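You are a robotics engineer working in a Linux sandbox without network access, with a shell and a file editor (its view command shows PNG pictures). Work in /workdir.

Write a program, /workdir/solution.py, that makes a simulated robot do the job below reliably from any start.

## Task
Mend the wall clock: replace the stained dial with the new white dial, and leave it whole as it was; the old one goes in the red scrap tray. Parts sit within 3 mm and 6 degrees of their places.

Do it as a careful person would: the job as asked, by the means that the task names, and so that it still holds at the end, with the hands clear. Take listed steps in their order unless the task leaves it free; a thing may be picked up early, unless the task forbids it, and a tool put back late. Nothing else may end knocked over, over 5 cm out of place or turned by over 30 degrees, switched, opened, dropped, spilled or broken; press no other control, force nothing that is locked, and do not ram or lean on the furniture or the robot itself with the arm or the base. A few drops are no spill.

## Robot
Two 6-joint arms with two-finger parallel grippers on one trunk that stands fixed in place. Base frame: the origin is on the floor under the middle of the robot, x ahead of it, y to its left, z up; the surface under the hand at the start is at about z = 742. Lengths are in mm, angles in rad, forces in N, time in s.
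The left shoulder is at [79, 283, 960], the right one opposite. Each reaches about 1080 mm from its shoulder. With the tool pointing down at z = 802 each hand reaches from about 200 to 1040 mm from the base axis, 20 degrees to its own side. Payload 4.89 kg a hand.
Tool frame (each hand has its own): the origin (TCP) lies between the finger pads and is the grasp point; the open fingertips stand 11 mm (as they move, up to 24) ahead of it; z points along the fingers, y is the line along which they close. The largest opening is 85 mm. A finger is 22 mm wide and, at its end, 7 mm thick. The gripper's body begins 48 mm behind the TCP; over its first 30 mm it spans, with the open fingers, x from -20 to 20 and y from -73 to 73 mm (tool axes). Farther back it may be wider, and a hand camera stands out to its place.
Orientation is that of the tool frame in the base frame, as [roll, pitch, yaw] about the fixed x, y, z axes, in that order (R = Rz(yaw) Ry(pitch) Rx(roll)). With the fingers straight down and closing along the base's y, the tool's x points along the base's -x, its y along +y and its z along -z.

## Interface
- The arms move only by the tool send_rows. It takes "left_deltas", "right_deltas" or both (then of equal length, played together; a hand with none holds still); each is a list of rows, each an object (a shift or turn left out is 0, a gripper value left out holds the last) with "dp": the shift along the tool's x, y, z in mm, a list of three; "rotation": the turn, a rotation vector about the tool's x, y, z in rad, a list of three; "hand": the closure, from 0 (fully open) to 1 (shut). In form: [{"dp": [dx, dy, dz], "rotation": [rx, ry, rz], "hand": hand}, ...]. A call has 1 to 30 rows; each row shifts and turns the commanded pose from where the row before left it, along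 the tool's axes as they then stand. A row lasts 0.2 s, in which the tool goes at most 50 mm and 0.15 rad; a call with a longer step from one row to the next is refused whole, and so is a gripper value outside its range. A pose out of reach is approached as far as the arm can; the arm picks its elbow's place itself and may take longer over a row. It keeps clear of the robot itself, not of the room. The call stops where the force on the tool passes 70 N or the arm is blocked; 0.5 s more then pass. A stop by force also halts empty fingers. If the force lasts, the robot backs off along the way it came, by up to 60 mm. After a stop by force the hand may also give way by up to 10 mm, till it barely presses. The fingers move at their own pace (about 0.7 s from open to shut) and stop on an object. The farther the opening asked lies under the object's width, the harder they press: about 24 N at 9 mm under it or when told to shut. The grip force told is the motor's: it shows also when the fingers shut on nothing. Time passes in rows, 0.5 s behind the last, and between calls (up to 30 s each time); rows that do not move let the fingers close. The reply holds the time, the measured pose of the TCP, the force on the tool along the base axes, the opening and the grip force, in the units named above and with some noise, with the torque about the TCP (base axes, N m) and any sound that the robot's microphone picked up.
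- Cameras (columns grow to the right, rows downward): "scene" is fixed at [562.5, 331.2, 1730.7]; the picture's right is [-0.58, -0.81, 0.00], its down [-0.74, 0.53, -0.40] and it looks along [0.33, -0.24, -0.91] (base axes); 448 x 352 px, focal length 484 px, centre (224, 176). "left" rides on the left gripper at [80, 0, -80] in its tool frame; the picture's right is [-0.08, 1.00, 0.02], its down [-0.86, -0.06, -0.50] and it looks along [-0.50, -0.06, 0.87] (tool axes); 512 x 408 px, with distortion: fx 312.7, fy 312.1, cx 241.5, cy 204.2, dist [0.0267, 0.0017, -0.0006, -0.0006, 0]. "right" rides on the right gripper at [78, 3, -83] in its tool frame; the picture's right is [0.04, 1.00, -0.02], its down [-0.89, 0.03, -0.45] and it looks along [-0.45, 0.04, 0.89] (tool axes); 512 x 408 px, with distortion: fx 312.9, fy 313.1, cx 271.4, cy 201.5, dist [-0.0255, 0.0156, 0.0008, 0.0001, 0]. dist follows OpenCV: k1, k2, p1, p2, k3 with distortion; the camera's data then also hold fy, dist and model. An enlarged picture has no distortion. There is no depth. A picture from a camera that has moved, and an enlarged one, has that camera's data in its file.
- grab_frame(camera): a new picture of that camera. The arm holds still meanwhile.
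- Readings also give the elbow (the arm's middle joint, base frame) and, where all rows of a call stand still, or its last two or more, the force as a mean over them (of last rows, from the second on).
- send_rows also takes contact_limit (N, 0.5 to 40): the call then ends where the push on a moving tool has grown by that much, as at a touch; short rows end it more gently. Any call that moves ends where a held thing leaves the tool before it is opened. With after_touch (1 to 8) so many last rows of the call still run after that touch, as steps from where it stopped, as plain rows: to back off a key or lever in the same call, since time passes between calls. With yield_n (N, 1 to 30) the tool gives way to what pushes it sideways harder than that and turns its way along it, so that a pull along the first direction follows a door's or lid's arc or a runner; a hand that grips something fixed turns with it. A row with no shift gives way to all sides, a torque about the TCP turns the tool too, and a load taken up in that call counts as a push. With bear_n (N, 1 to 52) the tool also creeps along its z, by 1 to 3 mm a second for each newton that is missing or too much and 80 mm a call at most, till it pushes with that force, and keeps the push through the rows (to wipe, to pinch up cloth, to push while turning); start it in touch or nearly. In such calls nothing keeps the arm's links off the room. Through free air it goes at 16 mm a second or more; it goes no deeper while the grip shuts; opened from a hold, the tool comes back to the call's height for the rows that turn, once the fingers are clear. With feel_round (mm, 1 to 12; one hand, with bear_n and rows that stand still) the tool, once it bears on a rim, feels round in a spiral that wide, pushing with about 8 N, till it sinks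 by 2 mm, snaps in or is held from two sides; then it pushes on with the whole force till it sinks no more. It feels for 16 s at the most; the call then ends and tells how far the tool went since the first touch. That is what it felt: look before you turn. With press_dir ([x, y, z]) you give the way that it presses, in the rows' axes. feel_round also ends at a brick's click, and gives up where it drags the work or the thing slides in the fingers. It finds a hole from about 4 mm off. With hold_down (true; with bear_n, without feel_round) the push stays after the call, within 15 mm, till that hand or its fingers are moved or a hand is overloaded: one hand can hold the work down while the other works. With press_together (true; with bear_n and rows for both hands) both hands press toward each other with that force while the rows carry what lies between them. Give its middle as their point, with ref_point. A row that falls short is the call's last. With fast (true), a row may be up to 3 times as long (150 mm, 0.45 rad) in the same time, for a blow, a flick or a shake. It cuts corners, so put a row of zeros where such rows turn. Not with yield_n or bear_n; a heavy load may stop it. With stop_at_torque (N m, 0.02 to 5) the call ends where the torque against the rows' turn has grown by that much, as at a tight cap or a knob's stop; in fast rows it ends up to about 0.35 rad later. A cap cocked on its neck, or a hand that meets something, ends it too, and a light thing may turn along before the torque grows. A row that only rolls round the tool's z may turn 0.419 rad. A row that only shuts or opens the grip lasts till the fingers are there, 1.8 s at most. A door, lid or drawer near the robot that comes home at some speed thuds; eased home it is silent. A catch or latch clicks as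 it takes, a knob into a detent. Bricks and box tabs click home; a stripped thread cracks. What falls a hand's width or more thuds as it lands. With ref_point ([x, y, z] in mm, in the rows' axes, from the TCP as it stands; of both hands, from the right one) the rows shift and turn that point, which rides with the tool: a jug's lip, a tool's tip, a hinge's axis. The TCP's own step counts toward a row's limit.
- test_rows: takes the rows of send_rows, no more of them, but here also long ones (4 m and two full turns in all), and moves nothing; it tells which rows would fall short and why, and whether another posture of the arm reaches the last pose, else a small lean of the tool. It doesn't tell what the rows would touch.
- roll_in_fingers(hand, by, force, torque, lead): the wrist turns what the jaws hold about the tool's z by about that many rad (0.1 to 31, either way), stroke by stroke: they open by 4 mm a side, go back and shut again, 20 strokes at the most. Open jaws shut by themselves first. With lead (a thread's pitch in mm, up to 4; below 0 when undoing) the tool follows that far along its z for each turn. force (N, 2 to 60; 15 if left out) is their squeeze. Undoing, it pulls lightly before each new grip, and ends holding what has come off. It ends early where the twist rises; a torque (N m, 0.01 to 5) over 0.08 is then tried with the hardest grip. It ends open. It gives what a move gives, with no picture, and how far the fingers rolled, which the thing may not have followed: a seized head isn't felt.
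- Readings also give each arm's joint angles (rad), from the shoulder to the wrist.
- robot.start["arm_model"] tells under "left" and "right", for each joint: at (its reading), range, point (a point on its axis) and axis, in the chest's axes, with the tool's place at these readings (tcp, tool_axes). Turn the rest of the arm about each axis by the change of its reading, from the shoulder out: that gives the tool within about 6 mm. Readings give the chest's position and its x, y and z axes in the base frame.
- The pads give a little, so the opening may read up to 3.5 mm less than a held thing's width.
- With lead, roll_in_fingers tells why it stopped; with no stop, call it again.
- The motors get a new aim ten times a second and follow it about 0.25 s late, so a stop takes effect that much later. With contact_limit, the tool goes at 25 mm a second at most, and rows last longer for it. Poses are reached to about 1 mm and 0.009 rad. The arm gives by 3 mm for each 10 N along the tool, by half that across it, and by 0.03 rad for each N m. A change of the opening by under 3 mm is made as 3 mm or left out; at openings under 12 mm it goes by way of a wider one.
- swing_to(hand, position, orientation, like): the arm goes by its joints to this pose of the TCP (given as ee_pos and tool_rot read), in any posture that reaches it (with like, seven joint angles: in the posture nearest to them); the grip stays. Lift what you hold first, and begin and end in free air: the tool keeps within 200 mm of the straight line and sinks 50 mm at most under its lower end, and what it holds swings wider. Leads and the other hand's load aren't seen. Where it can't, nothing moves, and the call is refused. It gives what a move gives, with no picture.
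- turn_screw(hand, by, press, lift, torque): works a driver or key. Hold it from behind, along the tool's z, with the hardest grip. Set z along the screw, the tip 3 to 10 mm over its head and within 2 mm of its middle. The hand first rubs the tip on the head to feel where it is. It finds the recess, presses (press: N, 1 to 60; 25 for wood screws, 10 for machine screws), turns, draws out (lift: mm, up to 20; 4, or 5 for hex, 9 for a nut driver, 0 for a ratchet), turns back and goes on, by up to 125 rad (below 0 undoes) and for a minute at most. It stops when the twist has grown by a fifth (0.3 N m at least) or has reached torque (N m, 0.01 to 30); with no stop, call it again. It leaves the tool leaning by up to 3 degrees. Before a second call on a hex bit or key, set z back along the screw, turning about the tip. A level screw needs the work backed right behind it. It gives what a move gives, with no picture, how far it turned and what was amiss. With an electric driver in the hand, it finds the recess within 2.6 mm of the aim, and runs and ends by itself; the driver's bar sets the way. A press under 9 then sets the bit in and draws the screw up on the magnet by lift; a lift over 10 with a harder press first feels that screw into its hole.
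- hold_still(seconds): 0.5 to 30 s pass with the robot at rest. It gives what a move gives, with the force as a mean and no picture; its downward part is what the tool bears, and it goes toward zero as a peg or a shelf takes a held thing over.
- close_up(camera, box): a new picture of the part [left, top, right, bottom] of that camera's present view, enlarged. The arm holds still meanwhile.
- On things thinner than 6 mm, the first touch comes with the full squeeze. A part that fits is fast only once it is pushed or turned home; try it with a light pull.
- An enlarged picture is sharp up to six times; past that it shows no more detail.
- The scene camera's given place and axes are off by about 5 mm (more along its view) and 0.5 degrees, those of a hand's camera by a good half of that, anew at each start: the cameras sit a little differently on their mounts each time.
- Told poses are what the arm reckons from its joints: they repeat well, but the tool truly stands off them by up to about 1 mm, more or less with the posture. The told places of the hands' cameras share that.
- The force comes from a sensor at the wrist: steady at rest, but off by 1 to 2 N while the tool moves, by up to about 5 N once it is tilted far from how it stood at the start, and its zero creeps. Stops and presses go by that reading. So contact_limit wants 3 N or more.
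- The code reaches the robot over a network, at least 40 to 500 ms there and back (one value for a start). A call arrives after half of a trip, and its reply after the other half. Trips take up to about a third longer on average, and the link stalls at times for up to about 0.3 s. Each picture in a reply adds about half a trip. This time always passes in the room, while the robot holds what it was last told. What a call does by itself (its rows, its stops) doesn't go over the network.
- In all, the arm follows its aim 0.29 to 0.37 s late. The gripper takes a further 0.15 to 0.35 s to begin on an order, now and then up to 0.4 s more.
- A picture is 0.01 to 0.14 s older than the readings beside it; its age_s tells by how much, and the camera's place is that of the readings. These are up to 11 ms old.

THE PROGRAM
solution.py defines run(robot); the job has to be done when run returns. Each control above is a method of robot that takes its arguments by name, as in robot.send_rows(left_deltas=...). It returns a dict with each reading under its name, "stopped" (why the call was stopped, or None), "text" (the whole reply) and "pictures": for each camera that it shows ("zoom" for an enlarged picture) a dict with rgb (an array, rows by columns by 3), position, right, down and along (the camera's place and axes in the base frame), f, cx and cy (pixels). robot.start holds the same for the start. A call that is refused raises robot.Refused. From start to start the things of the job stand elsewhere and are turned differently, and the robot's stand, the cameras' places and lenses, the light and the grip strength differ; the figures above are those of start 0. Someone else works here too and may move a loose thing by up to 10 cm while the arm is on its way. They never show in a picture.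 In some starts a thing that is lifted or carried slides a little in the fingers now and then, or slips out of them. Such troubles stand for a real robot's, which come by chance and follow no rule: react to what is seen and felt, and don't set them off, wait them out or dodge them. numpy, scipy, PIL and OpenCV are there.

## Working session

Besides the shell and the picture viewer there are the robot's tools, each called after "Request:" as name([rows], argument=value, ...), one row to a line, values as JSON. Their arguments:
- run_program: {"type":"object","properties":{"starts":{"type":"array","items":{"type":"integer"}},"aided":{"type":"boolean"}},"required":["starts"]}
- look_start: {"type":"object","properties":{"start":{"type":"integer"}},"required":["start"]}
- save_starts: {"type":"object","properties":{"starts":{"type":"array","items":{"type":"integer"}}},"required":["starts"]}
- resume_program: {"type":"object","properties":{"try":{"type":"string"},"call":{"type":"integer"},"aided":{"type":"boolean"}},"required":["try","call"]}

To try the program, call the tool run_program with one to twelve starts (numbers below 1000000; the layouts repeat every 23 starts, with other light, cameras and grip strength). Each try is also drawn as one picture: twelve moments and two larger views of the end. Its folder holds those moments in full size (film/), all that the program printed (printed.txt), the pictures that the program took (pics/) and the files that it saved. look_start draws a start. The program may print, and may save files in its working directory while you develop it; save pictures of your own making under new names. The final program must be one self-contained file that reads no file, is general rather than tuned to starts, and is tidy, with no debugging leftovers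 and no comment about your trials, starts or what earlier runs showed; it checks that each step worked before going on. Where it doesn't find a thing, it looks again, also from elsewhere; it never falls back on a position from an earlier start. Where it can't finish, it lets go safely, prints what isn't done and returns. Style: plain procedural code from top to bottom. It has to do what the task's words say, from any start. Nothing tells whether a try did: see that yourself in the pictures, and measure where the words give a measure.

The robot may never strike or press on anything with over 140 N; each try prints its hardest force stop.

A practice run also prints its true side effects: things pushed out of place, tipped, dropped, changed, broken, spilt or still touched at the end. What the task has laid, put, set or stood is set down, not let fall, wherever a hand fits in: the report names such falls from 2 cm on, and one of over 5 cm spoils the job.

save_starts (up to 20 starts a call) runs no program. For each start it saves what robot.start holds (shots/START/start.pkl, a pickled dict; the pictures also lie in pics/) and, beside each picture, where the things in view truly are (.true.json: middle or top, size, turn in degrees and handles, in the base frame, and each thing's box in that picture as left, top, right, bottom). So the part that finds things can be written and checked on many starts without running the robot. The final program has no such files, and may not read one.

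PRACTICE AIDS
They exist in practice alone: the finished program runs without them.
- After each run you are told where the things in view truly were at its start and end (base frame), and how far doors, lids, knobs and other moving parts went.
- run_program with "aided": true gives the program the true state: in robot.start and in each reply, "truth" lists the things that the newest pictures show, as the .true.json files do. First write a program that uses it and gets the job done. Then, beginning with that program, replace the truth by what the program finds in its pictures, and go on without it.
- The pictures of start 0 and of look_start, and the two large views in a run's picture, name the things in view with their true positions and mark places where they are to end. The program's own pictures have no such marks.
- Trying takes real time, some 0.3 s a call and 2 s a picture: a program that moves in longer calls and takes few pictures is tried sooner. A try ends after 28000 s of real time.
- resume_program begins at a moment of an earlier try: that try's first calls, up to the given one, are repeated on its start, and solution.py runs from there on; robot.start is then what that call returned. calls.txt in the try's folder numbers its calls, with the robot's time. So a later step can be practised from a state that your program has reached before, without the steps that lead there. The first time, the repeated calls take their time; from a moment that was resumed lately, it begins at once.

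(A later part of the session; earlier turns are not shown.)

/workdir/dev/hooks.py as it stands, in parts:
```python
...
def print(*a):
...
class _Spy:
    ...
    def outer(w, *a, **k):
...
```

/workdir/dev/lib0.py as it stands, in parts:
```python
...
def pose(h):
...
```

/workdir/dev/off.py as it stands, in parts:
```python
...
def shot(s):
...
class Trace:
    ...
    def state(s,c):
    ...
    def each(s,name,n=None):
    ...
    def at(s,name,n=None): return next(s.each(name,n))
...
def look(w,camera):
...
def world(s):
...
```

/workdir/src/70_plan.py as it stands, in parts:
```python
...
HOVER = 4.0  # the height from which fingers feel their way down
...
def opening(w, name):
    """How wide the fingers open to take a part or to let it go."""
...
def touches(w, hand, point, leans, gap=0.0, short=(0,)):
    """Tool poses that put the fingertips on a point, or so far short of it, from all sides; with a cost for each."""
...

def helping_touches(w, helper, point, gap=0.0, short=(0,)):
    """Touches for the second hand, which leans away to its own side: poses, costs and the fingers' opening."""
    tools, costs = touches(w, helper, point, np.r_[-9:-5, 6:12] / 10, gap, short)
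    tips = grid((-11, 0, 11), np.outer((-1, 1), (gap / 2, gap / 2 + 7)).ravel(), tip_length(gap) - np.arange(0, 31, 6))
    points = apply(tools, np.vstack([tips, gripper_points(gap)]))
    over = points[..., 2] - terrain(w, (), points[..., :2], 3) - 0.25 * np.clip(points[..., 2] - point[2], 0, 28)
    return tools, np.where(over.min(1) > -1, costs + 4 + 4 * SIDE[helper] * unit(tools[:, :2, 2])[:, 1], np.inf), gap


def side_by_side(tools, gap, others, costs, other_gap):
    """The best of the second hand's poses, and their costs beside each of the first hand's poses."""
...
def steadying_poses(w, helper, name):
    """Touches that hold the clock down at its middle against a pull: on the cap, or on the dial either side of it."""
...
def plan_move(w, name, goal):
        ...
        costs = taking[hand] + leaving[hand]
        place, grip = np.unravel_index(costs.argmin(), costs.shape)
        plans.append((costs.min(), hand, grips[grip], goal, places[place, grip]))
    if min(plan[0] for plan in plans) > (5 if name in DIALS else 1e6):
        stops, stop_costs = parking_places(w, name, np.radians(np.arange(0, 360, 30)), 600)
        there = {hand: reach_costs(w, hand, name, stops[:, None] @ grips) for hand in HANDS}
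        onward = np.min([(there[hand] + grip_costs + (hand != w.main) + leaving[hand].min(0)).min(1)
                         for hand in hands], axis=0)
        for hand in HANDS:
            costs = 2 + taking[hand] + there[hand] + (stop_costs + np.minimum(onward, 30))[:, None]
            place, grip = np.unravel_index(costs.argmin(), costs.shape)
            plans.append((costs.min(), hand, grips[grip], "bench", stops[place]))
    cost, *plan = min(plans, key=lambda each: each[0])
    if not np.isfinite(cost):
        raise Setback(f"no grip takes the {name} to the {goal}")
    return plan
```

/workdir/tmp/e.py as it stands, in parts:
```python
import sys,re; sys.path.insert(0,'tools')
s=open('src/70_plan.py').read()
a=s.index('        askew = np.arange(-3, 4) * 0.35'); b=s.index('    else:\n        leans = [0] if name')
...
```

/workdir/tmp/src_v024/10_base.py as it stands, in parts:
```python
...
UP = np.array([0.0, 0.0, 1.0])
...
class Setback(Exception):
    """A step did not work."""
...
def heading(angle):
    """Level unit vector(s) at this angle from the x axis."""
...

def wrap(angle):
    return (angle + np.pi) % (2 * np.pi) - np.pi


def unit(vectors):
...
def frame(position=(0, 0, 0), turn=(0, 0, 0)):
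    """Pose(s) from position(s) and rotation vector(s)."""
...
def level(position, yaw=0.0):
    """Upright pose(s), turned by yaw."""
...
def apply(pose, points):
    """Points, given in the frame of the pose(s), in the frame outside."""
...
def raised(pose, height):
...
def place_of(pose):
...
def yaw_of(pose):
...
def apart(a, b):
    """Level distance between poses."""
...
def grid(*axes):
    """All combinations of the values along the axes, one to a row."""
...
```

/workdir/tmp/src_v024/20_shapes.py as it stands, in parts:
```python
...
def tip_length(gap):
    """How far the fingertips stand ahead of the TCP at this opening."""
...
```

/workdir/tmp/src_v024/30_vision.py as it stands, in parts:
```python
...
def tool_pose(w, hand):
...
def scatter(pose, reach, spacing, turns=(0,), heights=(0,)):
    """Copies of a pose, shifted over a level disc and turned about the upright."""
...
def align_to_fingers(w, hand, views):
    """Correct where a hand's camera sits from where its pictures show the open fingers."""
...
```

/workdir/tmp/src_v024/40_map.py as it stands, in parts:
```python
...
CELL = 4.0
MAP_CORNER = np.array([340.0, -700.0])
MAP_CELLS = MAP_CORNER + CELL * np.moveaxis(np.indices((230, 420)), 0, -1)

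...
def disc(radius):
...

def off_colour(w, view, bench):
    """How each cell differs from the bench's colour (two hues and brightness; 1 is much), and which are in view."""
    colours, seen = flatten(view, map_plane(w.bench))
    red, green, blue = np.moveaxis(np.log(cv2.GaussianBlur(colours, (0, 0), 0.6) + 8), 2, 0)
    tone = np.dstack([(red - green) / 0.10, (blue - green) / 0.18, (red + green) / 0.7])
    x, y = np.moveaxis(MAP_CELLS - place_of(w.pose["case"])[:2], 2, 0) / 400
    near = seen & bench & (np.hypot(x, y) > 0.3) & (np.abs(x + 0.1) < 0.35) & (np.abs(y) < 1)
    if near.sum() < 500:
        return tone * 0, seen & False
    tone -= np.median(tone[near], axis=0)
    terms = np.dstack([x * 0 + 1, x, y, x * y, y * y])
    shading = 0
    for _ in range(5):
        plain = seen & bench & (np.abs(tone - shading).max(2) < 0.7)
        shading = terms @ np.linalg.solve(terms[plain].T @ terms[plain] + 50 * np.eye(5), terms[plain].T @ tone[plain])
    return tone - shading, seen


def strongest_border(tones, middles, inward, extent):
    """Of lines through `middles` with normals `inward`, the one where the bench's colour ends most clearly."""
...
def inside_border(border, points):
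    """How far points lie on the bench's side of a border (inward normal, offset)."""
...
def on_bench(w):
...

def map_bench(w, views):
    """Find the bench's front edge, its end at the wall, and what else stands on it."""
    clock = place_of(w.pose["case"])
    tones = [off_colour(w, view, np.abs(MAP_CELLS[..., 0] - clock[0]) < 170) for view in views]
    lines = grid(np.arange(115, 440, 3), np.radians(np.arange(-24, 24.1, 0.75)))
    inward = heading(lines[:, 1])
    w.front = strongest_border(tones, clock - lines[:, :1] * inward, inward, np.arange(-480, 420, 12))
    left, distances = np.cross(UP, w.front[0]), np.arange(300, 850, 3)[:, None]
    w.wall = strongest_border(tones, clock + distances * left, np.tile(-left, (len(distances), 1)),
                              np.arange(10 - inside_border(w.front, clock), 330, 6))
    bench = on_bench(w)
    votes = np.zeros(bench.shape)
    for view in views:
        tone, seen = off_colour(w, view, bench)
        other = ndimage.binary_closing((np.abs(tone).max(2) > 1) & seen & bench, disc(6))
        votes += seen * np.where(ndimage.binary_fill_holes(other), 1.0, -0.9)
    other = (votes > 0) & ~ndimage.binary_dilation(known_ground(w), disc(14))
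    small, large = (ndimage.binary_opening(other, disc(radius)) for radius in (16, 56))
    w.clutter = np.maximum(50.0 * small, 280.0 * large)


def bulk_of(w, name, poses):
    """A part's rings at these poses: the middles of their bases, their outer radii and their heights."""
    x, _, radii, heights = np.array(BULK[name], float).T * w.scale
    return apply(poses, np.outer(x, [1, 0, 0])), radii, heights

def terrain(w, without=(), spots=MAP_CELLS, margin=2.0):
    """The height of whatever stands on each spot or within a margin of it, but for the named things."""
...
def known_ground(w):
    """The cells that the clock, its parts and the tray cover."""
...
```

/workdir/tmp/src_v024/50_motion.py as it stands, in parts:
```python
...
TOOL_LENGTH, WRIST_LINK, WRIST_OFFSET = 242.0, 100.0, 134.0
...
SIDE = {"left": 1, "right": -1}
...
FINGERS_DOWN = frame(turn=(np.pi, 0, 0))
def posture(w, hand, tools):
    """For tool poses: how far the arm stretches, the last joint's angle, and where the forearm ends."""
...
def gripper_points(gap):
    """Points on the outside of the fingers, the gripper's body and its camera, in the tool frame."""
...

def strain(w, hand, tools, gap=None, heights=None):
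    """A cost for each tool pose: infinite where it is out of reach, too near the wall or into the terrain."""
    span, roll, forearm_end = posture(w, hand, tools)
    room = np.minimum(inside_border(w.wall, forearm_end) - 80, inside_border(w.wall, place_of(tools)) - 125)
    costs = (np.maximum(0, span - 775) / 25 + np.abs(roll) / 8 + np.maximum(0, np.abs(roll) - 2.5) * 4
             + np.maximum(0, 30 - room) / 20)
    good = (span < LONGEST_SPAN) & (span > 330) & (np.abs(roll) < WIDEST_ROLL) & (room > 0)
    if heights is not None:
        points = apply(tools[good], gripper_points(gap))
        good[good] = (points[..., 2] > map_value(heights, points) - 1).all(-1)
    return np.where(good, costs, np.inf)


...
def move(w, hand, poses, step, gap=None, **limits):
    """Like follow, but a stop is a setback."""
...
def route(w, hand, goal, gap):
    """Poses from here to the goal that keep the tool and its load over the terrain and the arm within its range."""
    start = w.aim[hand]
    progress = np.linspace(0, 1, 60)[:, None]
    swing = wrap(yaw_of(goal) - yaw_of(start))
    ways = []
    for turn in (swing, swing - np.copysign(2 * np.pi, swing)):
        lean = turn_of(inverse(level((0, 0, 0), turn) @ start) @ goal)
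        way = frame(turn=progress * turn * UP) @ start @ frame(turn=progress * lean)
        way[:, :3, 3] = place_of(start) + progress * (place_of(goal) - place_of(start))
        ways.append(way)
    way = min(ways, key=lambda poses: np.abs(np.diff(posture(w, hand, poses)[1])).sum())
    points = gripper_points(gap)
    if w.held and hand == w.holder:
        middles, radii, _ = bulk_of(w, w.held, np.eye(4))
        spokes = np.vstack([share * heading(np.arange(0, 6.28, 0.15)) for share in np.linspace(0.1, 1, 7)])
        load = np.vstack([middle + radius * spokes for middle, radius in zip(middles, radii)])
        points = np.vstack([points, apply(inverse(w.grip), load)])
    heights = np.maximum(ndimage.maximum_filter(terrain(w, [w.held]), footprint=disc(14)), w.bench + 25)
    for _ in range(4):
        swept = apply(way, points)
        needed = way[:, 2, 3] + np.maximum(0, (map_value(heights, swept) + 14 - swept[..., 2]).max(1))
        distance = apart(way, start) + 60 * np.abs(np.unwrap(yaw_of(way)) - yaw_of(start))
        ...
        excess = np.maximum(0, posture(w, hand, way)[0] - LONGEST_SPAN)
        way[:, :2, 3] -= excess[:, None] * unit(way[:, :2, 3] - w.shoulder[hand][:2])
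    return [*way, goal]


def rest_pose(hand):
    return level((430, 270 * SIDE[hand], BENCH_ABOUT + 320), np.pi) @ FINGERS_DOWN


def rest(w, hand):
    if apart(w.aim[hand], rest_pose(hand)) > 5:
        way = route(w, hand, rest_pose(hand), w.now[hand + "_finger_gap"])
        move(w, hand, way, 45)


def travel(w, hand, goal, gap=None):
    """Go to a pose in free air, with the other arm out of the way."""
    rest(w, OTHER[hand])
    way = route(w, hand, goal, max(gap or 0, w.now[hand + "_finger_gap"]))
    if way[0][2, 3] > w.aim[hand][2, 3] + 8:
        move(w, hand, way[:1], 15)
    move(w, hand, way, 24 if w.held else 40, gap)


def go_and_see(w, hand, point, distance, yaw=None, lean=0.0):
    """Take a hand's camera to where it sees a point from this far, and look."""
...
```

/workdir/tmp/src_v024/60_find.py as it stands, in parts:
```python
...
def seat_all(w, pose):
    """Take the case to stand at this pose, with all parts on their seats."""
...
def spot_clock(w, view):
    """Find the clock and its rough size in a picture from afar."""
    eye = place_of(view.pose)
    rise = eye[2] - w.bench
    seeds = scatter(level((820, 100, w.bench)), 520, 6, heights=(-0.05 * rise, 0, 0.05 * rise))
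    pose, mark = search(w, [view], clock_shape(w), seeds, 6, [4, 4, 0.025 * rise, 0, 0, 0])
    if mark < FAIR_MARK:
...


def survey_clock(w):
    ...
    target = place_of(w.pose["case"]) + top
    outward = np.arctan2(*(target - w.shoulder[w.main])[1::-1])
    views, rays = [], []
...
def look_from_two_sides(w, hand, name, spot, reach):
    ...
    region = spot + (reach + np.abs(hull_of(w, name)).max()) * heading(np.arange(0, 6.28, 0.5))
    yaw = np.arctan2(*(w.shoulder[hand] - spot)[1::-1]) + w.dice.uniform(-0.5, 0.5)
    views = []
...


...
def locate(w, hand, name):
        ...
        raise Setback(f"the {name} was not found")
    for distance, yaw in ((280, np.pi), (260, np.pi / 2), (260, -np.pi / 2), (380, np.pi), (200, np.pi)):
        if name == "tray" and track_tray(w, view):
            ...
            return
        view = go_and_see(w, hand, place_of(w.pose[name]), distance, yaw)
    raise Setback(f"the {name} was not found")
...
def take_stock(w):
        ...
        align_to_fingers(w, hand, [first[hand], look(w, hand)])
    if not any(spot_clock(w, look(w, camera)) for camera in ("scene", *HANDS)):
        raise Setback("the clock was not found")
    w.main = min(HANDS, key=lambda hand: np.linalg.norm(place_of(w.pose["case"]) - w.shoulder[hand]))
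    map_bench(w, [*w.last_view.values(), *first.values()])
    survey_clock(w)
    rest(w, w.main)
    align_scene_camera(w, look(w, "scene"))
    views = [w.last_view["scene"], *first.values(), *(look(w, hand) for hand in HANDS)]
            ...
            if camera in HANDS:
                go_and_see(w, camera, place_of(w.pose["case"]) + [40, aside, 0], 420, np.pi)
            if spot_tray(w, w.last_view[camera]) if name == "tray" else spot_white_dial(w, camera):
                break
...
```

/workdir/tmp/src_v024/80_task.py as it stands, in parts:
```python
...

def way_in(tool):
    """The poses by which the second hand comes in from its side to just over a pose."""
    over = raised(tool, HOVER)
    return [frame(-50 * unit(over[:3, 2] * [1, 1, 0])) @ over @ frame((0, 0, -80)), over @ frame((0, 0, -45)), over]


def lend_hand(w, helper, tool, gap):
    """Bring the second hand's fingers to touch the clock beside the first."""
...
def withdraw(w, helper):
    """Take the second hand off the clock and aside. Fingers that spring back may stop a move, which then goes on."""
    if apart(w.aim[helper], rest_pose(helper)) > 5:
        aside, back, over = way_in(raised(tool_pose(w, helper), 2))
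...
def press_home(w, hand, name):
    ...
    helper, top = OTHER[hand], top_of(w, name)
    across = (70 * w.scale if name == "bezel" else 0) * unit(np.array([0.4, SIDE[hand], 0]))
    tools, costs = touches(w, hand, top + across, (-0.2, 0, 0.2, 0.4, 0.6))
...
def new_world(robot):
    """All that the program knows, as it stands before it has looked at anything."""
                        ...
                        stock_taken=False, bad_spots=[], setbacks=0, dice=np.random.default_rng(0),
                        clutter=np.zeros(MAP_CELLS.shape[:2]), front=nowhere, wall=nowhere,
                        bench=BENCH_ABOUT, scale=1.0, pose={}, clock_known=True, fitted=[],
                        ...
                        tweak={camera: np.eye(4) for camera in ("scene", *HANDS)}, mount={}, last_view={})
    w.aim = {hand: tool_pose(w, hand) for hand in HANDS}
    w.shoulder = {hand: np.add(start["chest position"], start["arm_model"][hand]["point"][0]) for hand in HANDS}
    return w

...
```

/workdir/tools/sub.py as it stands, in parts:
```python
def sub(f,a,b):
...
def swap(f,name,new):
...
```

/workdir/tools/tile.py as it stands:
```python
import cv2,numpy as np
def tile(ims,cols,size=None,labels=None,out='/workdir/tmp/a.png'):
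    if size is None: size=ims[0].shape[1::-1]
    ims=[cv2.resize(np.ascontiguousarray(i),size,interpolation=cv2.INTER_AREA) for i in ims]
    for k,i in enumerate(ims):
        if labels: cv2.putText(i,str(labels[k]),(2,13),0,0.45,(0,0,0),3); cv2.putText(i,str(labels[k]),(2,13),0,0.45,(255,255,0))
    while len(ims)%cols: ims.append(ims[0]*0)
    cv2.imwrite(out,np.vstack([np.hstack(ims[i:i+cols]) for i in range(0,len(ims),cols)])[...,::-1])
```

```bash
cd /workdir && cp tmp/src_v024/*.py /tmp/ 2>/dev/null; ./build.sh final; cd dev && python3 - <<'E'
from off import *
for s in (15,38,61,84,107,19,42,65,88,111):
    w,V,T=shot(s); st=w.now
    print(s,T['cream bezel']['centre'],T['white dial']['centre'],T['scrap'].get('centre') or T['scrap'],np.round(st['left_ee_pos']),np.round(st['right_ee_pos']))
E
cat ../tools/sub.py; sed -n 186,282p ../src/30_vision.py
```

```text
15 [632.0, 354.0, 782.0] [573.0, 659.0, 748.0] {'name': 'scrap', 'top': [789.0, 138.0, 744.0], 'size': [185.0, 171.0], 'yaw': -76.0} [ 424.  488. 1090.] [560.  -9. 989.]
38 [632.0, 354.0, 782.0] [573.0, 659.0, 748.0] {'name': 'scrap', 'top': [789.0, 138.0, 744.0], 'size': [185.0, 171.0], 'yaw': -76.0} [ 497.  567. 1065.] [ 474.   28. 1076.]
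61 [632.0, 354.0, 782.0] [573.0, 659.0, 748.0] {'name': 'scrap', 'top': [789.0, 138.0, 744.0], 'size': [185.0, 171.0], 'yaw': -76.0} [ 445.  546. 1030.] [ 473.   34. 1008.]
84 [632.0, 354.0, 782.0] [573.0, 659.0, 748.0] {'name': 'scrap', 'top': [789.0, 138.0, 744.0], 'size': [185.0, 171.0], 'yaw': -76.0} [ 418.  458. 1000.] [ 471.   56. 1061.]
107 [632.0, 354.0, 782.0] [573.0, 659.0, 748.0] {'name': 'scrap', 'top': [789.0, 138.0, 744.0], 'size': [185.0, 171.0], 'yaw': -76.0} [ 484.  504. 1070.] [ 472.   41. 1084.]
19 [763.0, -406.0, 783.0] [485.0, -578.0, 746.0] {'name': 'scrap', 'top': [895.0, -211.0, 742.0], 'size': [185.0, 152.0], 'yaw': -105.0} [ 560.  -18. 1092.] [ 455. -603. 1036.]
42 [763.0, -406.0, 783.0] [485.0, -578.0, 746.0] {'name': 'scrap', 'top': [895.0, -211.0, 742.0], 'size': [185.0, 152.0], 'yaw': -105.0} [ 560.   18. 1083.] [ 448. -447. 1033.]
65 [763.0, -406.0, 783.0] [485.0, -578.0, 746.0] {'name': 'scrap', 'top': [895.0, -211.0, 742.0], 'size': [185.0, 152.0], 'yaw': -105.0} [ 560.  -20. 1055.] [ 462. -428. 1059.]
88 [763.0, -406.0, 783.0] [485.0, -578.0, 746.0] {'name': 'scrap', 'top': [895.0, -211.0, 742.0], 'size': [185.0, 152.0], 'yaw': -105.0} [ 560.  -18. 1045.] [ 465. -528. 1033.]
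111 [763.0, -406.0, 783.0] [485.0, -578.0, 746.0] {'name': 'scrap', 'top': [895.0, -211.0, 742.0], 'size': [185.0, 152.0], 'yaw': -105.0} [ 560.   31. 1032.] [ 449. -451. 1069.]
def sub(f,a,b):
    f='/workdir/'+f
    s=open(f).read(); assert s.count(a)==1,(f,a,s.count(a)); open(f,'w').write(s.replace(a,b))
import re
def swap(f,name,new):
    f='/workdir/'+f
    s=open(f).read(); a=s.index(f'def {name}('); m=re.search(r'\n\n\n(?=\S)|\n*\Z',s[a:]); open(f,'w').write(s[:a]+new.strip('\n')+s[a+m.start():])

def refine(w, views, shape, pose, spread, pivot=None):
    """The nearby pose that fits best; `spread` holds shifts and turns along and about the pivot's axes."""
    pivot = pose if pivot is None else pivot

    def moved(x):
        return pivot @ frame(x[:3], x[3:]) @ inverse(pivot) @ pose

    sights = [(view, shape) for view in views]
    return moved(fit(sights, lambda x: [to_camera(w, view, moved(x)) for view in views], spread))


def marks_of(w, views, shape, poses, blur=0.3):
    """How well the pictures, blurred by so many mm, show the shape at each pose."""
    marks = 0
    for view in views:
        seen = to_camera(w, view, poses)
        marks += agreement(view, shape, seen, blur * view.fx / np.median(np.linalg.norm(place_of(seen), axis=1)))
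    return marks / len(views)


def mark_of(w, views, shape, pose):
    return marks_of(w, views, shape, pose[None])[0]


def search(w, views, shape, seeds, spacing, spread, pivot=None, tries=4):
    """The best-fitting pose and its mark, starting from seed poses that lie about `spacing` apart."""
    marks = marks_of(w, views, shape, seeds, 0.6 * spacing)
    jitter = np.random.default_rng(0).normal(size=(4, 300, 6)) * spread
    jitter[:, 0] = 0
    results = []
    for _ in range(tries):
        pose = seeds[marks.argmax()]
        axes = slice(0 if spread[5] else 2, 3)
        alike = np.linalg.norm(seeds[:, :3, axes] - pose[:3, axes], axis=(1, 2)) < 0.4
        marks[alike & (np.linalg.norm(place_of(seeds) - place_of(pose), axis=1) < 3 * spacing)] = -1
        for shrink, moves in zip((0.7, 0.5, 0.3, 0.15), jitter):
            about = pose if pivot is None else pivot
            near = about @ frame(shrink * moves[:, :3], shrink * moves[:, 3:]) @ inverse(about) @ pose
            pose = near[marks_of(w, views, shape, near, 0.7 * shrink * spacing).argmax()]
        pose = refine(w, views, shape, pose, spread, pivot)
        results.append((pose, mark_of(w, views, shape, pose)))
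        if marks.max() < 0:
            break
    return max(results, key=lambda result: result[1])


def scatter(pose, reach, spacing, turns=(0,), heights=(0,)):
    """Copies of a pose, shifted over a level disc and turned about the upright."""
    steps = np.arange(-(reach // spacing), reach // spacing + 1) * spacing
    moves = grid(steps, steps, heights, turns)
    moves = moves[np.hypot(moves[:, 0], moves[:, 1]) <= reach]
    return level(place_of(pose) + moves[:, :3], moves[:, 3]) @ frame(-place_of(pose)) @ pose


def read_noon(w, view, pose):
    """A dial's pose turned so that its x points to the printed 12, and how well the numerals match."""
    face = np.zeros((440, 440), np.uint8)
    for hour in range(1, 13):
        (width, _), _ = cv2.getTextSize(str(hour), cv2.FONT_HERSHEY_TRIPLEX, 2.1, 4)
        x, y = 220 + 166 * np.sin(hour * np.pi / 6), 220 - 166 * np.cos(hour * np.pi / 6)
        cv2.putText(face, str(hour), (int(x - width / 2 + 2), int(y + 22)), cv2.FONT_HERSHEY_TRIPLEX, 2.1, 255, 4)
    ring = np.arange(30, 51, 0.5)[:, None, None] * heading(np.radians(np.arange(360)))
    drawn = sample(face.astype(np.float32), 220 - 4 * ring[..., 1::-1])
    colours, clear = flatten(view, apply(pose, (ring + 3 * UP) * w.scale))
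    ink, clear = -np.log(colours.sum(2) + 10), clear.astype(np.float32)
    ink, drawn = ((cv2.GaussianBlur(image * mask, (0, 0), 1.5) / (cv2.GaussianBlur(mask, (0, 0), 1.5) + 1e-6)
                   - cv2.GaussianBlur(image * mask, (0, 0), 6) / (cv2.GaussianBlur(mask, (0, 0), 6) + 1e-6)) * mask
                  for image, mask in ((ink, clear), (drawn, np.ones_like(clear))))
    turned = [np.roll(drawn, degrees, 1) * clear for degrees in range(360)]
    match = np.array([(ink * each).sum() / (np.linalg.norm(ink) * np.linalg.norm(each) + 1e-6) for each in turned])
    return pose @ level((0, 0, 0), np.radians(match.argmax())), match.max()


def read_blade(w, views, shape, pose):
    """A pointer's pose turned about its hub till its blade fits, and the blade's mark."""
    blade = make_shape([blade_of(shape)], shape.tubes, share=0.7)
    return search(w, views, blade, pose @ level((0, 0, 0), np.arange(0, 6.28, 0.03)), 1, [0, 0, 0, 0, 0, 0.03], tries=2)


def finger_sight(view):
    """The open fingers as something to fit in this view."""
    return with_mask(view, np.ones_like(view.clear)), FINGERS


def align_to_fingers(w, hand, views):
    """Correct where a hand's camera sits from where its pictures show the open fingers."""
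    shifts = frame(grid(*[np.arange(-9, 9.1, 0.75)] * 3))
    sights = [finger_sight(view) for view in views]
    rough = shifts[sum(agreement(*sight, inverse(w.mount[hand] @ shifts), 1.0) for sight in sights).argmax()]
    x = fit(sights, lambda x: [inverse(view.told @ rough @ frame(x[:3], x[3:])) @ view.tool for view in views],
            [3, 3, 3, 0.01, 0.01, 0.01], reach=1.0)
    w.tweak[hand] = rough @ frame(x[:3], x[3:])
    for view in views:
        view.pose = view.told @ w.tweak[hand]
```

```bash
cd /workdir && python3 - <<'E'
import sys; sys.path.insert(0,'tools')
from sub import *
sub('src/10_base.py','''def wrap(angle):''','''def bearing(vector):
    """The angle of a vector from the x axis, seen from above."""
    return np.arctan2(vector[1], vector[0])


def wrap(angle):''')
f='src/40_map.py'
sub(f,'''MAP_CORNER = np.array([340.0, -700.0])
MAP_CELLS = MAP_CORNER + CELL * np.moveaxis(np.indices((230, 420)), 0, -1)''','''MAP_CORNER = np.array([120.0, -1000.0])
MAP_CELLS = MAP_CORNER + CELL * np.moveaxis(np.indices((285, 500)), 0, -1)''')
sub(f,'def off_colour(w, view, bench):','def off_colour(w, view, ahead, bench):')
sub(f,'''    x, y = np.moveaxis(MAP_CELLS - place_of(w.pose["case"])[:2], 2, 0) / 400
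''','''    x, y = ((MAP_CELLS - w.pose["case"][:2, 3]) @ axis[:2] / 400 for axis in (ahead, np.cross(UP, ahead)))
''')
swap(f,'map_bench','''
def map_bench(w, views):
    """Find the bench's front edge, its end at the wall, and what else stands on it."""
    clock = place_of(w.pose["case"])
    ahead = heading(bearing(clock))
    for degrees in (39, 15):
        strip = np.abs((MAP_CELLS - clock[:2]) @ ahead[:2]) < 170
        tones = [off_colour(w, view, ahead, strip) for view in views]
        lines = grid(np.arange(115, 440, 3), bearing(ahead) + np.radians(np.arange(-degrees, degrees, 0.75)))
        inward = heading(lines[:, 1])
        w.front = strongest_border(tones, clock - lines[:, :1] * inward, inward, np.arange(-480, 420, 12))
        ahead = w.front[0]
    left, distances = np.cross(UP, ahead), np.arange(300, 850, 3)[:, None]
    w.wall = strongest_border(tones, clock + distances * left, np.tile(-left, (len(distances), 1)),
                              np.arange(10 - inside_border(w.front, clock), 330, 6))
    bench = on_bench(w)
    votes = np.zeros(bench.shape)
    for view in views:
        tone, seen = off_colour(w, view, ahead, bench)
        other = ndimage.binary_closing((np.abs(tone).max(2) > 1) & seen & bench, disc(6))
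        votes += seen * np.where(ndimage.binary_fill_holes(other), 1.0, -0.9)
    other = (votes > 0) & ~ndimage.binary_dilation(known_ground(w), disc(14))
    small, large = (ndimage.binary_opening(other, disc(radius)) for radius in (16, 56))
    w.clutter = np.maximum(50.0 * small, 280.0 * large)
''')
f='src/60_find.py'
sub(f,'seeds = scatter(level((820, 100, w.bench)), 520, 6,','''middle = eye - rise * view.pose[:3, 2] / view.pose[2, 2]
    seeds = scatter(level(middle), 0.5 * rise, 6,''')
sub(f,'outward = np.arctan2(*(target - w.shoulder[w.main])[1::-1])','outward = bearing(target - w.shoulder[w.main])')
sub(f,'yaw = np.arctan2(*(w.shoulder[hand] - spot)[1::-1]) + ','yaw = bearing(w.shoulder[hand] - spot) + ')
E
sed -n 27,47p src/30_vision.py; rm -f tmp/w*.pkl; cd dev; cat > m1.py <<'E'
from off import *
import os
from multiprocessing import Pool
def one(s):
    w0,V,T=shot(s); w=new_world(SimpleNamespace(start=w0.now)); w.mount=w0.mount; seat_all(w,np.eye(4))
    ok=spot_clock(w,V['scene']); e=np.linalg.norm(place_of(w.pose['case'])[:2]-T['cream bezel']['centre'][:2])
    w=world(s); w.last_view={}; pickle.dump(w,open(f'/workdir/tmp/w{s}.pkl','wb'))
    return s,f"{s}:{'' if ok and e<40 else 'NOCLOCK'}{'' if 'tray' in w.pose else 'NOTRAY'} {np.degrees(bearing(w.front[0])):.0f}/{w.front[1]:.0f}/{-w.wall[1]:.0f}/c{inside_border(w.wall,place_of(w.pose['case'])):.0f}/s{inside_border(w.wall,w.shoulder['left']):.0f}"
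if __name__=='__main__':
    S=sorted(map(int,sys.argv[1:] or os.listdir('/workdir/shots')))
    R=dict(Pool(2).map(one,S))
    for k in range(23):
        if any(s%23==k for s in S): print('  '.join(R[s] for s in S if s%23==k))
E
time OMP_NUM_THREADS=1 OPENBLAS_NUM_THREADS=1 python3 m1.py
```

```text
def make_view(w, camera, picture):
    """A picture with its camera's corrected pose and a mask of what the fingers leave clear."""
    told = frame(picture["position"])
    told[:3, :3] = np.column_stack([picture["right"], picture["down"], picture["along"]])
    rgb = np.asarray(picture["rgb"], np.float32)
    view = SimpleNamespace(rgb=rgb, told=told, pose=told @ w.tweak[camera], dist=picture.get("dist"), fields={},
                           fx=picture["f"], fy=picture.get("fy", picture["f"]), cx=picture["cx"], cy=picture["cy"],
                           clear=np.pad(np.ones(np.subtract(rgb.shape[:2], 6), np.float32), 3))
    if camera in HANDS:
        view.tool = told @ inverse(w.mount.setdefault(camera, inverse(tool_pose(w, camera)) @ told))
        half, tip = w.now[camera + "_finger_gap"] / 2, tip_length(w.now[camera + "_finger_gap"])
        blocks = (grid((-11, 11.5), (half - 0.5, half + 7.5), (tip - 1.5, tip - 40)),
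                  np.vstack([grid((-8, 9), (half + 6, half + 13), (tip - 5,)),
                             grid((-10, 11), (half + 6, half + 16), (tip - 45,))]),
                  np.vstack([grid((-19, 19), (half + 4, half + 32), (tip - 42,)), grid((-19, 19), (8, 70), (-62,))]))
        for block in blocks:
            for side in (1, -1):
                corners = pixels(view, apply(inverse(view.pose) @ view.tool, block * [1, side, 1]))
                cv2.fillConvexPoly(view.clear, cv2.convexHull(np.round(corners).astype(np.int32)), 0)
    return view

0: 1/577/553/c519/s133  23: 1/580/556/c522/s136  46: -0/577/564/c519/s144  69: 1/580/550/c516/s130
1: 2/689/682/c540/s263  24: 2/689/685/c543/s266  47: 2/689/685/c543/s266  70: 2/686/682/c540/s263
2: -12/613/642/c513/s218  25: -13/611/649/c510/s226  48: -12/613/642/c513/s219  71: -12/613/642/c513/s219
3: 1/608/657/c534/s239  26: 1/611/654/c531/s236  49: 1/611/540/c417/s122  72: 1/608/654/c531/s236
4: 7/646/571/c549/s162  27: 7/649/574/c552/s165  50: 7/646/580/c558/s171  73: 7/643/580/c558/s171
5: 7/620/588/c516/s178  28: 7/620/591/c519/s181  51: 7/617/588/c516/s178  74: 7/620/591/c519/s181
6: 5/566/566/c513/s153  29: 5/566/566/c513/s153  52: 6/567/562/c519/s149  75: 6/567/562/c519/s149
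7: 2/678/603/c468/s186  30: 1/673/620/c474/s202  53: 2/678/600/c465/s183  76: 2/675/603/c468/s186
8: 1/639/697/c537/s278  31: 1/642/694/c534/s275  54: 1/639/697/c537/s278  77: 1/642/694/c534/s275
9: 9/583/653/c552/s248  32: 10/581/643/c552/s240  55: 10/581/637/c546/s234  78: 10/581/637/c546/s234
10: 13/589/629/c549/s234  33: 13/595/629/c549/s234  56: 13/595/629/c549/s234  79: 13/595/626/c546/s231
11: 0/564/734/c495/s315  34: 0/564/731/c492/s312  57: 0/564/734/c495/s315  80: 0/564/734/c495/s315
12: -9/614/611/c489/s187  35: -9/614/611/c489/s187  58: -9/617/608/c486/s184
13: -3/613/615/c525/s193  36: -3/613/615/c525/s193  59: -2/614/604/c525/s182
14: -13/599/671/c507/s248  37: -13/599/668/c504/s245  60: -13/602/671/c507/s248
15: 32/575/340/c378/s17  38: 32/579/353/c381/s26  61: 32/576/539/c567/s212  84: 32/579/326/c354/s-1  107: 32/579/539/c567/s212
16: -33/607/756/c519/s372  39: -32/610/746/c519/s359  62: -33/607/756/c519/s372  85: -33/607/750/c513/s365  108: -33/607/753/c516/s368
17: -11/579/597/c507/s173  40: -11/576/597/c507/s173  63: -11/579/426/c336/s2
18: -9/612/613/c513/s189  41: -9/612/613/c513/s189  64: -9/609/613/c513/s189
19: -33/576/542/c474/s155  42: -33/579/542/c474/s155  65: -33/578/550/c471/s166  88: -33/579/542/c474/s155  111: -33/578/553/c474/s169
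20: 10/612/651/c540/s247  43: 10/615/651/c540/s247  66: 9/615/648/c537/s243  89: 9/610/661/c540/s255
21: 10/578/458/c381/s55  44: 8/576/451/c351/s43  67: 9/577/686/c597/s280
22: 0/568/606/c525/s186  45: 0/568/612/c531/s192  68: 0/568/612/c531/s192
real	2m44.062s
user	5m10.412s
sys	0m12.023s
```

```bash
cd /workdir && python3 - <<'E'
import sys; sys.path.insert(0,'tools')
from sub import *
f='src/40_map.py'
sub(f,'''    left, distances = np.cross(UP, ahead), np.arange(300, 850, 3)[:, None]
''','''    left = np.cross(UP, ahead)
    distances = max(300, (w.shoulder["left"] - clock) @ left + 110) + np.arange(0, 450, 3)[:, None]
''')
sub(f,'ahead = heading(bearing(clock))','ahead = heading(w.ahead)')
f='src/50_motion.py'
sub(f,'''def strain(w, hand''','''def wall_room(w, hand, tools):
    """For tool poses: how much room the gripper, the wrist and the forearm leave to the wall."""
    wrist, forearm_end = place_of(tools @ frame((0, 0, -TOOL_LENGTH))), posture(w, hand, tools)[2]
    return np.min([inside_border(w.wall, middle) - radius
                   for middle, radius in ((place_of(tools), 125), (wrist, 80), (forearm_end, 80))], axis=0)


def strain(w, hand''')
sub(f,'''    span, roll, forearm_end = posture(w, hand, tools)
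    room = np.minimum(inside_border(w.wall, forearm_end) - 80, inside_border(w.wall, place_of(tools)) - 125)
''','''    (span, roll, _), room = posture(w, hand, tools), wall_room(w, hand, tools)
''')
sub(f,'''"""Poses from here to the goal that keep the tool and its load over the terrain and the arm within its range."""''',
'''"""Poses to the goal that keep the tool and its load over the terrain, and the arm in range and off the wall."""''')
sub(f,'''        way[:, :2, 3] -= excess[:, None] * unit(way[:, :2, 3] - w.shoulder[hand][:2])
''','''        way[:, :2, 3] -= excess[:, None] * unit(way[:, :2, 3] - w.shoulder[hand][:2])
        room = wall_room(w, hand, way)
        way[:, :3, 3] += np.maximum(0, min(20, room[0], room[-1]) - room)[:, None] * w.wall[0]
''')
sub(f,'''def rest_pose(hand):
    return level((430, 270 * SIDE[hand], BENCH_ABOUT + 320), np.pi) @ FINGERS_DOWN


''','')
swap(f,'rest','''
def rest(w, hand):
    if apart(w.aim[hand], w.rest[hand]) > 5:
        move(w, hand, route(w, hand, w.rest[hand], w.now[hand + "_finger_gap"]), 45)


def face(w, point):
    """Open both hands and draw them back to rest, each on the line from its shoulder to this point."""
    w.ahead = bearing(point)
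    for hand in HANDS:
        x, y, _ = w.shoulder[hand] + 400 * heading(bearing(point - w.shoulder[hand]))
        w.rest[hand] = level((x, y, w.bench + 320), w.ahead + np.pi + 0.35 * SIDE[hand]) @ FINGERS_DOWN
        move(w, hand, route(w, hand, w.rest[hand], 85), 40, 85)
''')
f='src/60_find.py'
sub(f,'''    for distance, yaw in ((280, np.pi), (260, np.pi / 2), (260, -np.pi / 2), (380, np.pi), (200, np.pi)):''',
'''    for distance, turn in ((280, 0), (260, -1.5), (260, 1.5), (380, 0), (200, 0)):''')
sub(f,'place_of(w.pose[name]), distance, yaw)','place_of(w.pose[name]), distance, w.ahead + np.pi + turn)')
sub(f,'''    for hand in HANDS:
        move(w, hand, route(w, hand, rest_pose(hand), 85), 40, 85)
    for hand in HANDS:
        align_to_fingers(w, hand, [first[hand], look(w, hand)])
    if not any(spot_clock(w, look(w, camera)) for camera in ("scene", *HANDS)):
        raise Setback("the clock was not found")
''','''    if not any(spot_clock(w, look(w, camera)) for camera in ("scene", *HANDS)):
        face(w, 800 * heading(bearing(sum(place_of(view.tool) for view in first.values()))))
        raise Setback("the clock was not found")
    face(w, place_of(w.pose["case"]))
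    for hand in HANDS:
        align_to_fingers(w, hand, [first[hand], look(w, hand)])
''')
sub(f,'''    map_bench(w, [*w.last_view.values(), *first.values()])
''','''    map_bench(w, [look(w, "scene"), *first.values(), *(w.last_view[hand] for hand in HANDS)])
''')
sub(f,'''                go_and_see(w, camera, place_of(w.pose["case"]) + [40, aside, 0], 420, np.pi)
''','''                beside = level(place_of(w.pose["case"]), bearing(w.front[0])) @ frame((40, aside, 0))
                go_and_see(w, camera, place_of(beside), 420, yaw_of(beside) + np.pi)
''')
f='src/70_plan.py'
swap(f,'helping_touches','''
def way_in(tools):
    """The poses by which the second hand comes in from its side to just over a pose."""
    over = raised(tools, HOVER)
    aside = frame(-50 * unit(over[..., :3, 2] * [1, 1, 0])) @ over @ frame((0, 0, -80))
    return [aside, over @ frame((0, 0, -45)), over]


def helping_touches(w, helper, point, gap=0.0, short=(0,)):
    """Touches for the second hand, which leans away to its own side: poses, costs and the fingers' opening."""
    tools, costs = touches(w, helper, point, np.r_[-9:-5, 6:12] / 10, gap, short)
    costs += 4 + 4 * SIDE[helper] * unit(tools[:, :3, 2] * [1, 1, 0]) @ heading(w.ahead + np.pi / 2)
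    tips = grid((-11, 0, 11), np.outer((-1, 1), (gap / 2, gap / 2 + 7)).ravel(), tip_length(gap) - np.arange(0, 31, 6))
    points = apply(tools, np.vstack([tips, gripper_points(gap)]))
    over = points[..., 2] - terrain(w, (), points[..., :2], 3) - 0.25 * np.clip(points[..., 2] - point[2], 0, 28)
    good = (over.min(1) > -1) & (wall_room(w, helper, way_in(tools)[0]) > 0)
    return tools, np.where(good, costs, np.inf), gap
''')
f='src/80_task.py'
sub(f,'''def way_in(tool):
    """The poses by which the second hand comes in from its side to just over a pose."""
    over = raised(tool, HOVER)
    return [frame(-50 * unit(over[:3, 2] * [1, 1, 0])) @ over @ frame((0, 0, -80)), over @ frame((0, 0, -45)), over]


''','')
sub(f,'rest_pose(helper)','w.rest[helper]')
sub(f,'rest_pose(hand)','w.rest[hand]')
sub(f,'* unit(np.array([0.4, SIDE[hand], 0]))','* heading(w.ahead + 1.2 * SIDE[hand])')
sub(f,'''    w.aim = {hand: tool_pose(w, hand) for hand in HANDS}
''','''    w.aim = {hand: tool_pose(w, hand) for hand in HANDS}
    w.rest = dict(w.aim)
''')
sub(f,'front=nowhere, wall=nowhere,','ahead=0.0, front=nowhere, wall=nowhere,')
sub('dev/off.py','''    w.main = min(''','''    w.ahead=bearing(place_of(w.pose['case']))
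    w.main = min(''')
E
grep -n "rest_pose" src/*.py dev/*.py | cut -c1-120; cat dev/p9.py; grep -n "blocked\|passed\|force on the tool" runs/027_start12/log.txt | cut -c1-200 | grep -v contact_limit | head
```

```text
from p1 import *
def chain(w):
    out=[]
    for _ in range(16):
        st=steps_left(w)
        if not st: return out
        name,goal=st[0]
        try: hand,grip,g2,place=plan_move(w,name,goal)
        except Setback as e: return out+[f'!!{name}>{goal}']
        if name in w.stack: w.stack.remove(name)
        w.pose[name]=place
        if g2!=goal: out.append('via')
        if g2=='clock':
            w.stack.append(name); w.fitted.append(name)
            if name in CLICKING:
                helper, top = OTHER[hand], top_of(w, name)
                across = (70 * w.scale if name == "bezel" else 0) * unit(np.array([0.4, SIDE[hand], 0]))
                tools, costs = touches(w, hand, top + across, (-0.2, 0, 0.2, 0.4, 0.6))
                if name == "bezel":
                    others, pairs = side_by_side(tools, 0, *helping_touches(w, helper, top - across)); costs += pairs.min(1)
                if not np.isfinite(costs.min()): out.append('!!press '+name)
    return out+['!!loop']
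for s in map(int,sys.argv[1:]):
    res=[]
    for d,a in [(100,0),(70,0),(100,45),(100,90),(100,180),(100,270),(100,315)]:
        w=W(s)
        for k,v in dict(fitted=[],bad_spots=[],setbacks=0,dice=np.random.default_rng(0)).items(): setattr(w,k,v)
        c=w.pose['case']; new=frame(d*heading(np.radians(a)))@c
        ring=place_of(new)+100*w.scale*heading(np.arange(0,6.28,.1))
        if (terrain(w,['case',*w.stack],ring[:,:2],0)>w.bench).any() or inside_border(w.front,place_of(new))<60: res.append(f'{d}@{a}:x'); continue
        set_clock(w,new)
        res.append(f'{d}@{a}:'+(','.join(chain(w)) or 'ok'))
    print(s,place_of(c)[:2].round(),w.main,' '.join(res),flush=True)
128:!!! Setback: stopped in row 25 (left hand): the force on the tool changed by as much as was asked; the commanded pose now lies on the row's line, as far along as the tool got
144:      #91 t=204 l 19r  p=[833.2, 156.4, 878.4] F=[0.5, -0.5, 0.5] gap=61.9/0 stopped in row 18 (left hand): the arm was blocked ['the left forearm leant on something, up to 60 N']
148:      #95 t=210 l 6r  p=[830.7, 156.4, 890.9] F=[0.7, -0.8, 0.4] gap=61.9/0 stopped in row 4 (left hand): the arm was blocked (forearm on something outside) ['the left forearm leant on something, 
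149:      #96 t=212 l 6r  p=[824.6, 145.5, 890.5] F=[0.0, -0.7, 0.0] gap=61.9/0 stopped in row 4 (left hand): the arm was blocked (forearm on something outside) ['the left forearm leant on something, 
150:      #97 t=215 l 7r  p=[823.1, 145.1, 897.9] F=[1.0, -0.3, 0.2] gap=61.9/0 stopped in row 6 (left hand): the arm was blocked ['the left forearm leant on something, up to 75 N']
151:      #98 t=217 l 10r  p=[818.9, 145.4, 900.8] F=[0.3, 0.3, 0.4] gap=61.9/0 stopped in row 4 (left hand): the arm was blocked (forearm on something outside) ['the left forearm leant on something, 
152:      #99 t=219 l 10r  p=[816.5, 145.2, 903.1] F=[0.9, 0.1, -0.4] gap=61.9/0 stopped in row 4 (left hand): the arm was blocked (forearm on something outside) ['the left forearm leant on something,
153:      #100 t=221 l 10r  p=[814.1, 145.5, 905.3] F=[0.9, -0.1, -0.4] gap=61.9/0 stopped in row 4 (left hand): the arm was blocked (forearm on something outside) ['the left forearm leant on somethin
155:!!! Setback: stopped in row 18 (left hand): the arm was blocked; the commanded pose is now the measured one
```

```bash
cd /workdir; sed -n 96,146p runs/027_start12/log.txt | grep -v "search \[" | cut -c1-210; cd dev; python3 - <<'E'
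from off import *
t=Trace('027_start12')
for c in t.calls:
    if c[2]>=91 and c[2]<=106:
        w=t.state(c)[0]; print(c[1],c[2],w.wall,w.now['left_ee_pos']); break
w=t.at('pull_off'); 
for w,h,n in t.each('pull_off'):
    w.ahead=0.0; w.clutter=np.zeros(MAP_CELLS.shape[:2]); keep=w.wall
    for wall in (keep,):
        tools,costs,gap=steadying_poses(w,'left',n); tools,(costs,)=side_by_side(w.aim[h][None],WIDTH[n],tools,costs,gap); p=tools[costs.argmin()]
        print(w.n,n,costs.min(),p[:3,2],place_of(way_in(p)[0]),wall_room(w,'left',way_in(p)[0]))
E
```

```text
!!! Setback: the cap did not come off
===== cap -> bench   (call 67, t=147.6)
  plan_move [0.6s] right -> bench [736.   104.   731.86] grip [-1.21 -2.09 26.81] lean 0.15
      #68 t=150 r 4r  p=[849.7, -13.9, 864.5] F=[0.5, 0.4, -0.4] gap=30.0/0  
      #69 t=154 r 10r  p=[847.0, -12.9, 867.8] F=[0.7, 0.5, 0.2] gap=46.0/0  
  read_noon [0.0s]   v17 match 0.55
  read_clock_turn [0.0s] True case at [842.92  13.24 731.86] yaw -17.2 tilt 0.0  ERR [ 0.79  1.   -0.14] yaw -0.2 truetilt 0
  track_clock [0.4s] True case at [842.79  13.27 731.86] yaw -17.2 tilt 0.0  ERR [ 0.66  1.03 -0.14] yaw -0.2 truetilt 0
  plan_move [0.6s] right -> bench [ 868.   -148.    731.86] grip [ 0.   -2.41 26.81] lean 0.15
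      #71 t=157 r 6r  p=[842.0, 11.2, 867.9] F=[0.5, -0.1, 0.0] gap=46.0/0  
  read_noon [0.0s]   v18 match 0.58
  read_clock_turn [0.0s] True case at [842.98  13.29 731.86] yaw -17.1 tilt 0.0  ERR [ 0.84  1.05 -0.14] yaw -0.1 truetilt 0
  track_clock [0.2s] True case at [842.96  13.26 731.86] yaw -17.1 tilt 0.0  ERR [ 0.83  1.02 -0.14] yaw -0.1 truetilt 0
      #73 t=160 r 6r  p=[842.1, 11.0, 832.9] F=[0.2, -0.1, 0.4] gap=30.0/0  
      #74 t=162 r 7r {'contact_limit': 5} p=[842.3, 10.8, 812.6] F=[0.7, 0.5, 0.5] gap=30.0/0  
      #75 t=164 r 2r  p=[842.2, 10.9, 812.7] F=[-0.1, 0.9, 0.6] gap=15.6/25  
 -- pull_off
      #76 t=168 l 17r  p=[840.0, 141.6, 832.0] F=[0.2, -0.7, 0.7] gap=61.9/0  
      #77 t=174 l 26r {'contact_limit': 8} p=[839.6, 45.3, 787.6] F=[0.4, -1.6, 2.4] gap=61.9/0 stopped in row 25 (left hand): the force on the tool changed by as much as was asked 
      #78 t=175 r 2r  p=[842.2, 10.9, 812.6] F=[0.1, 0.6, 0.5] gap=15.6/25  
      #79 t=177 r 2r  p=[842.1, 10.9, 812.7] F=[0.6, 0.5, 0.7] gap=30.0/0  
      #80 t=178 l 4r  p=[839.6, 47.2, 792.6] F=[0.2, -0.6, 0.5] gap=61.9/0  
      #81 t=180 l 6r  p=[840.4, 78.7, 824.1] F=[0.5, -0.5, -0.2] gap=61.9/0  
      #82 t=183 l 7r  p=[841.8, 153.9, 848.6] F=[0.4, -0.9, 0.5] gap=61.9/0  
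      #83 t=187 l 16r  p=[433.4, 272.1, 1065.0] F=[-0.1, -0.4, -0.5] gap=61.9/0  
!!! Setback: stopped in row 25 (left hand): the force on the tool changed by as much as was asked; the commanded pose now lies on the row's line, as far along as the tool got
===== cap -> bench   (call 83, t=186.7)
  plan_move [0.6s] right -> bench [ 868.   -148.    731.86] grip [-1.21 -2.09 26.81] lean 0.15
      #84 t=189 r 5r  p=[842.2, 10.9, 867.9] F=[0.5, 0.3, -0.4] gap=30.0/0  
      #85 t=191 r 6r  p=[841.5, 11.8, 867.6] F=[0.3, 0.1, -0.5] gap=46.0/0  
  read_noon [0.0s]   v19 match 0.59
  read_clock_turn [0.0s] True case at [843.22  13.05 731.86] yaw -17.0 tilt 0.0  ERR [ 1.09  0.81 -0.14] yaw -0.0 truetilt 0
  track_clock [0.2s] True case at [843.22  13.05 731.86] yaw -17.0 tilt 0.0  ERR [ 1.08  0.81 -0.14] yaw -0.0 truetilt 0
      #87 t=194 r 6r  p=[841.6, 11.2, 832.4] F=[0.3, 0.5, 0.3] gap=30.0/0  
      #88 t=195 r 2r  p=[841.7, 11.3, 833.6] F=[0.6, 0.5, 0.2] gap=30.0/0  
      #89 t=198 r 7r {'contact_limit': 5} p=[841.9, 11.4, 813.6] F=[0.3, 0.3, 0.5] gap=30.0/0  
      #90 t=199 r 2r  p=[841.9, 11.4, 813.6] F=[0.3, 0.4, 0.1] gap=15.6/24  
 -- pull_off
      #91 t=204 l 19r  p=[833.2, 156.4, 878.4] F=[0.5, -0.5, 0.5] gap=61.9/0 stopped in row 18 (left hand): the arm was blocked ['the left forearm leant on something, up to 60 N']
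      #92 t=205 r 2r  p=[841.3, 11.5, 813.7] F=[0.8, -0.6, -0.1] gap=15.6/25  
      #93 t=207 r 2r  p=[841.4, 11.5, 813.7] F=[0.3, 0.3, 0.1] gap=29.5/0  
pick_up 101 [array([-0.16, -0.99,  0.  ]), np.float64(-609.6398238642245)] [430.5, 270.4, 1062.0]
23 bezel 2.179774354683573 [-0.   -0.72 -0.7 ] [848.38 104.92 885.32] 3.9812349322164664
50 cap 3.630604687843835 [ 0.19 -0.69 -0.7 ] [816.8  107.06 846.21] 18.402946620951866
75 cap 5.779619700236687 [ 0.39 -0.68 -0.62] [772.83 134.74 839.54] 11.577980989062553
90 cap inf [ 0.15 -0.55 -0.83] [815.6  116.11 857.21] 39.49203531187072
108 cap 4.4153521013564525 [ 0.19 -0.69 -0.7 ] [812.34 126.96 846.21] 2.804939238373663
```

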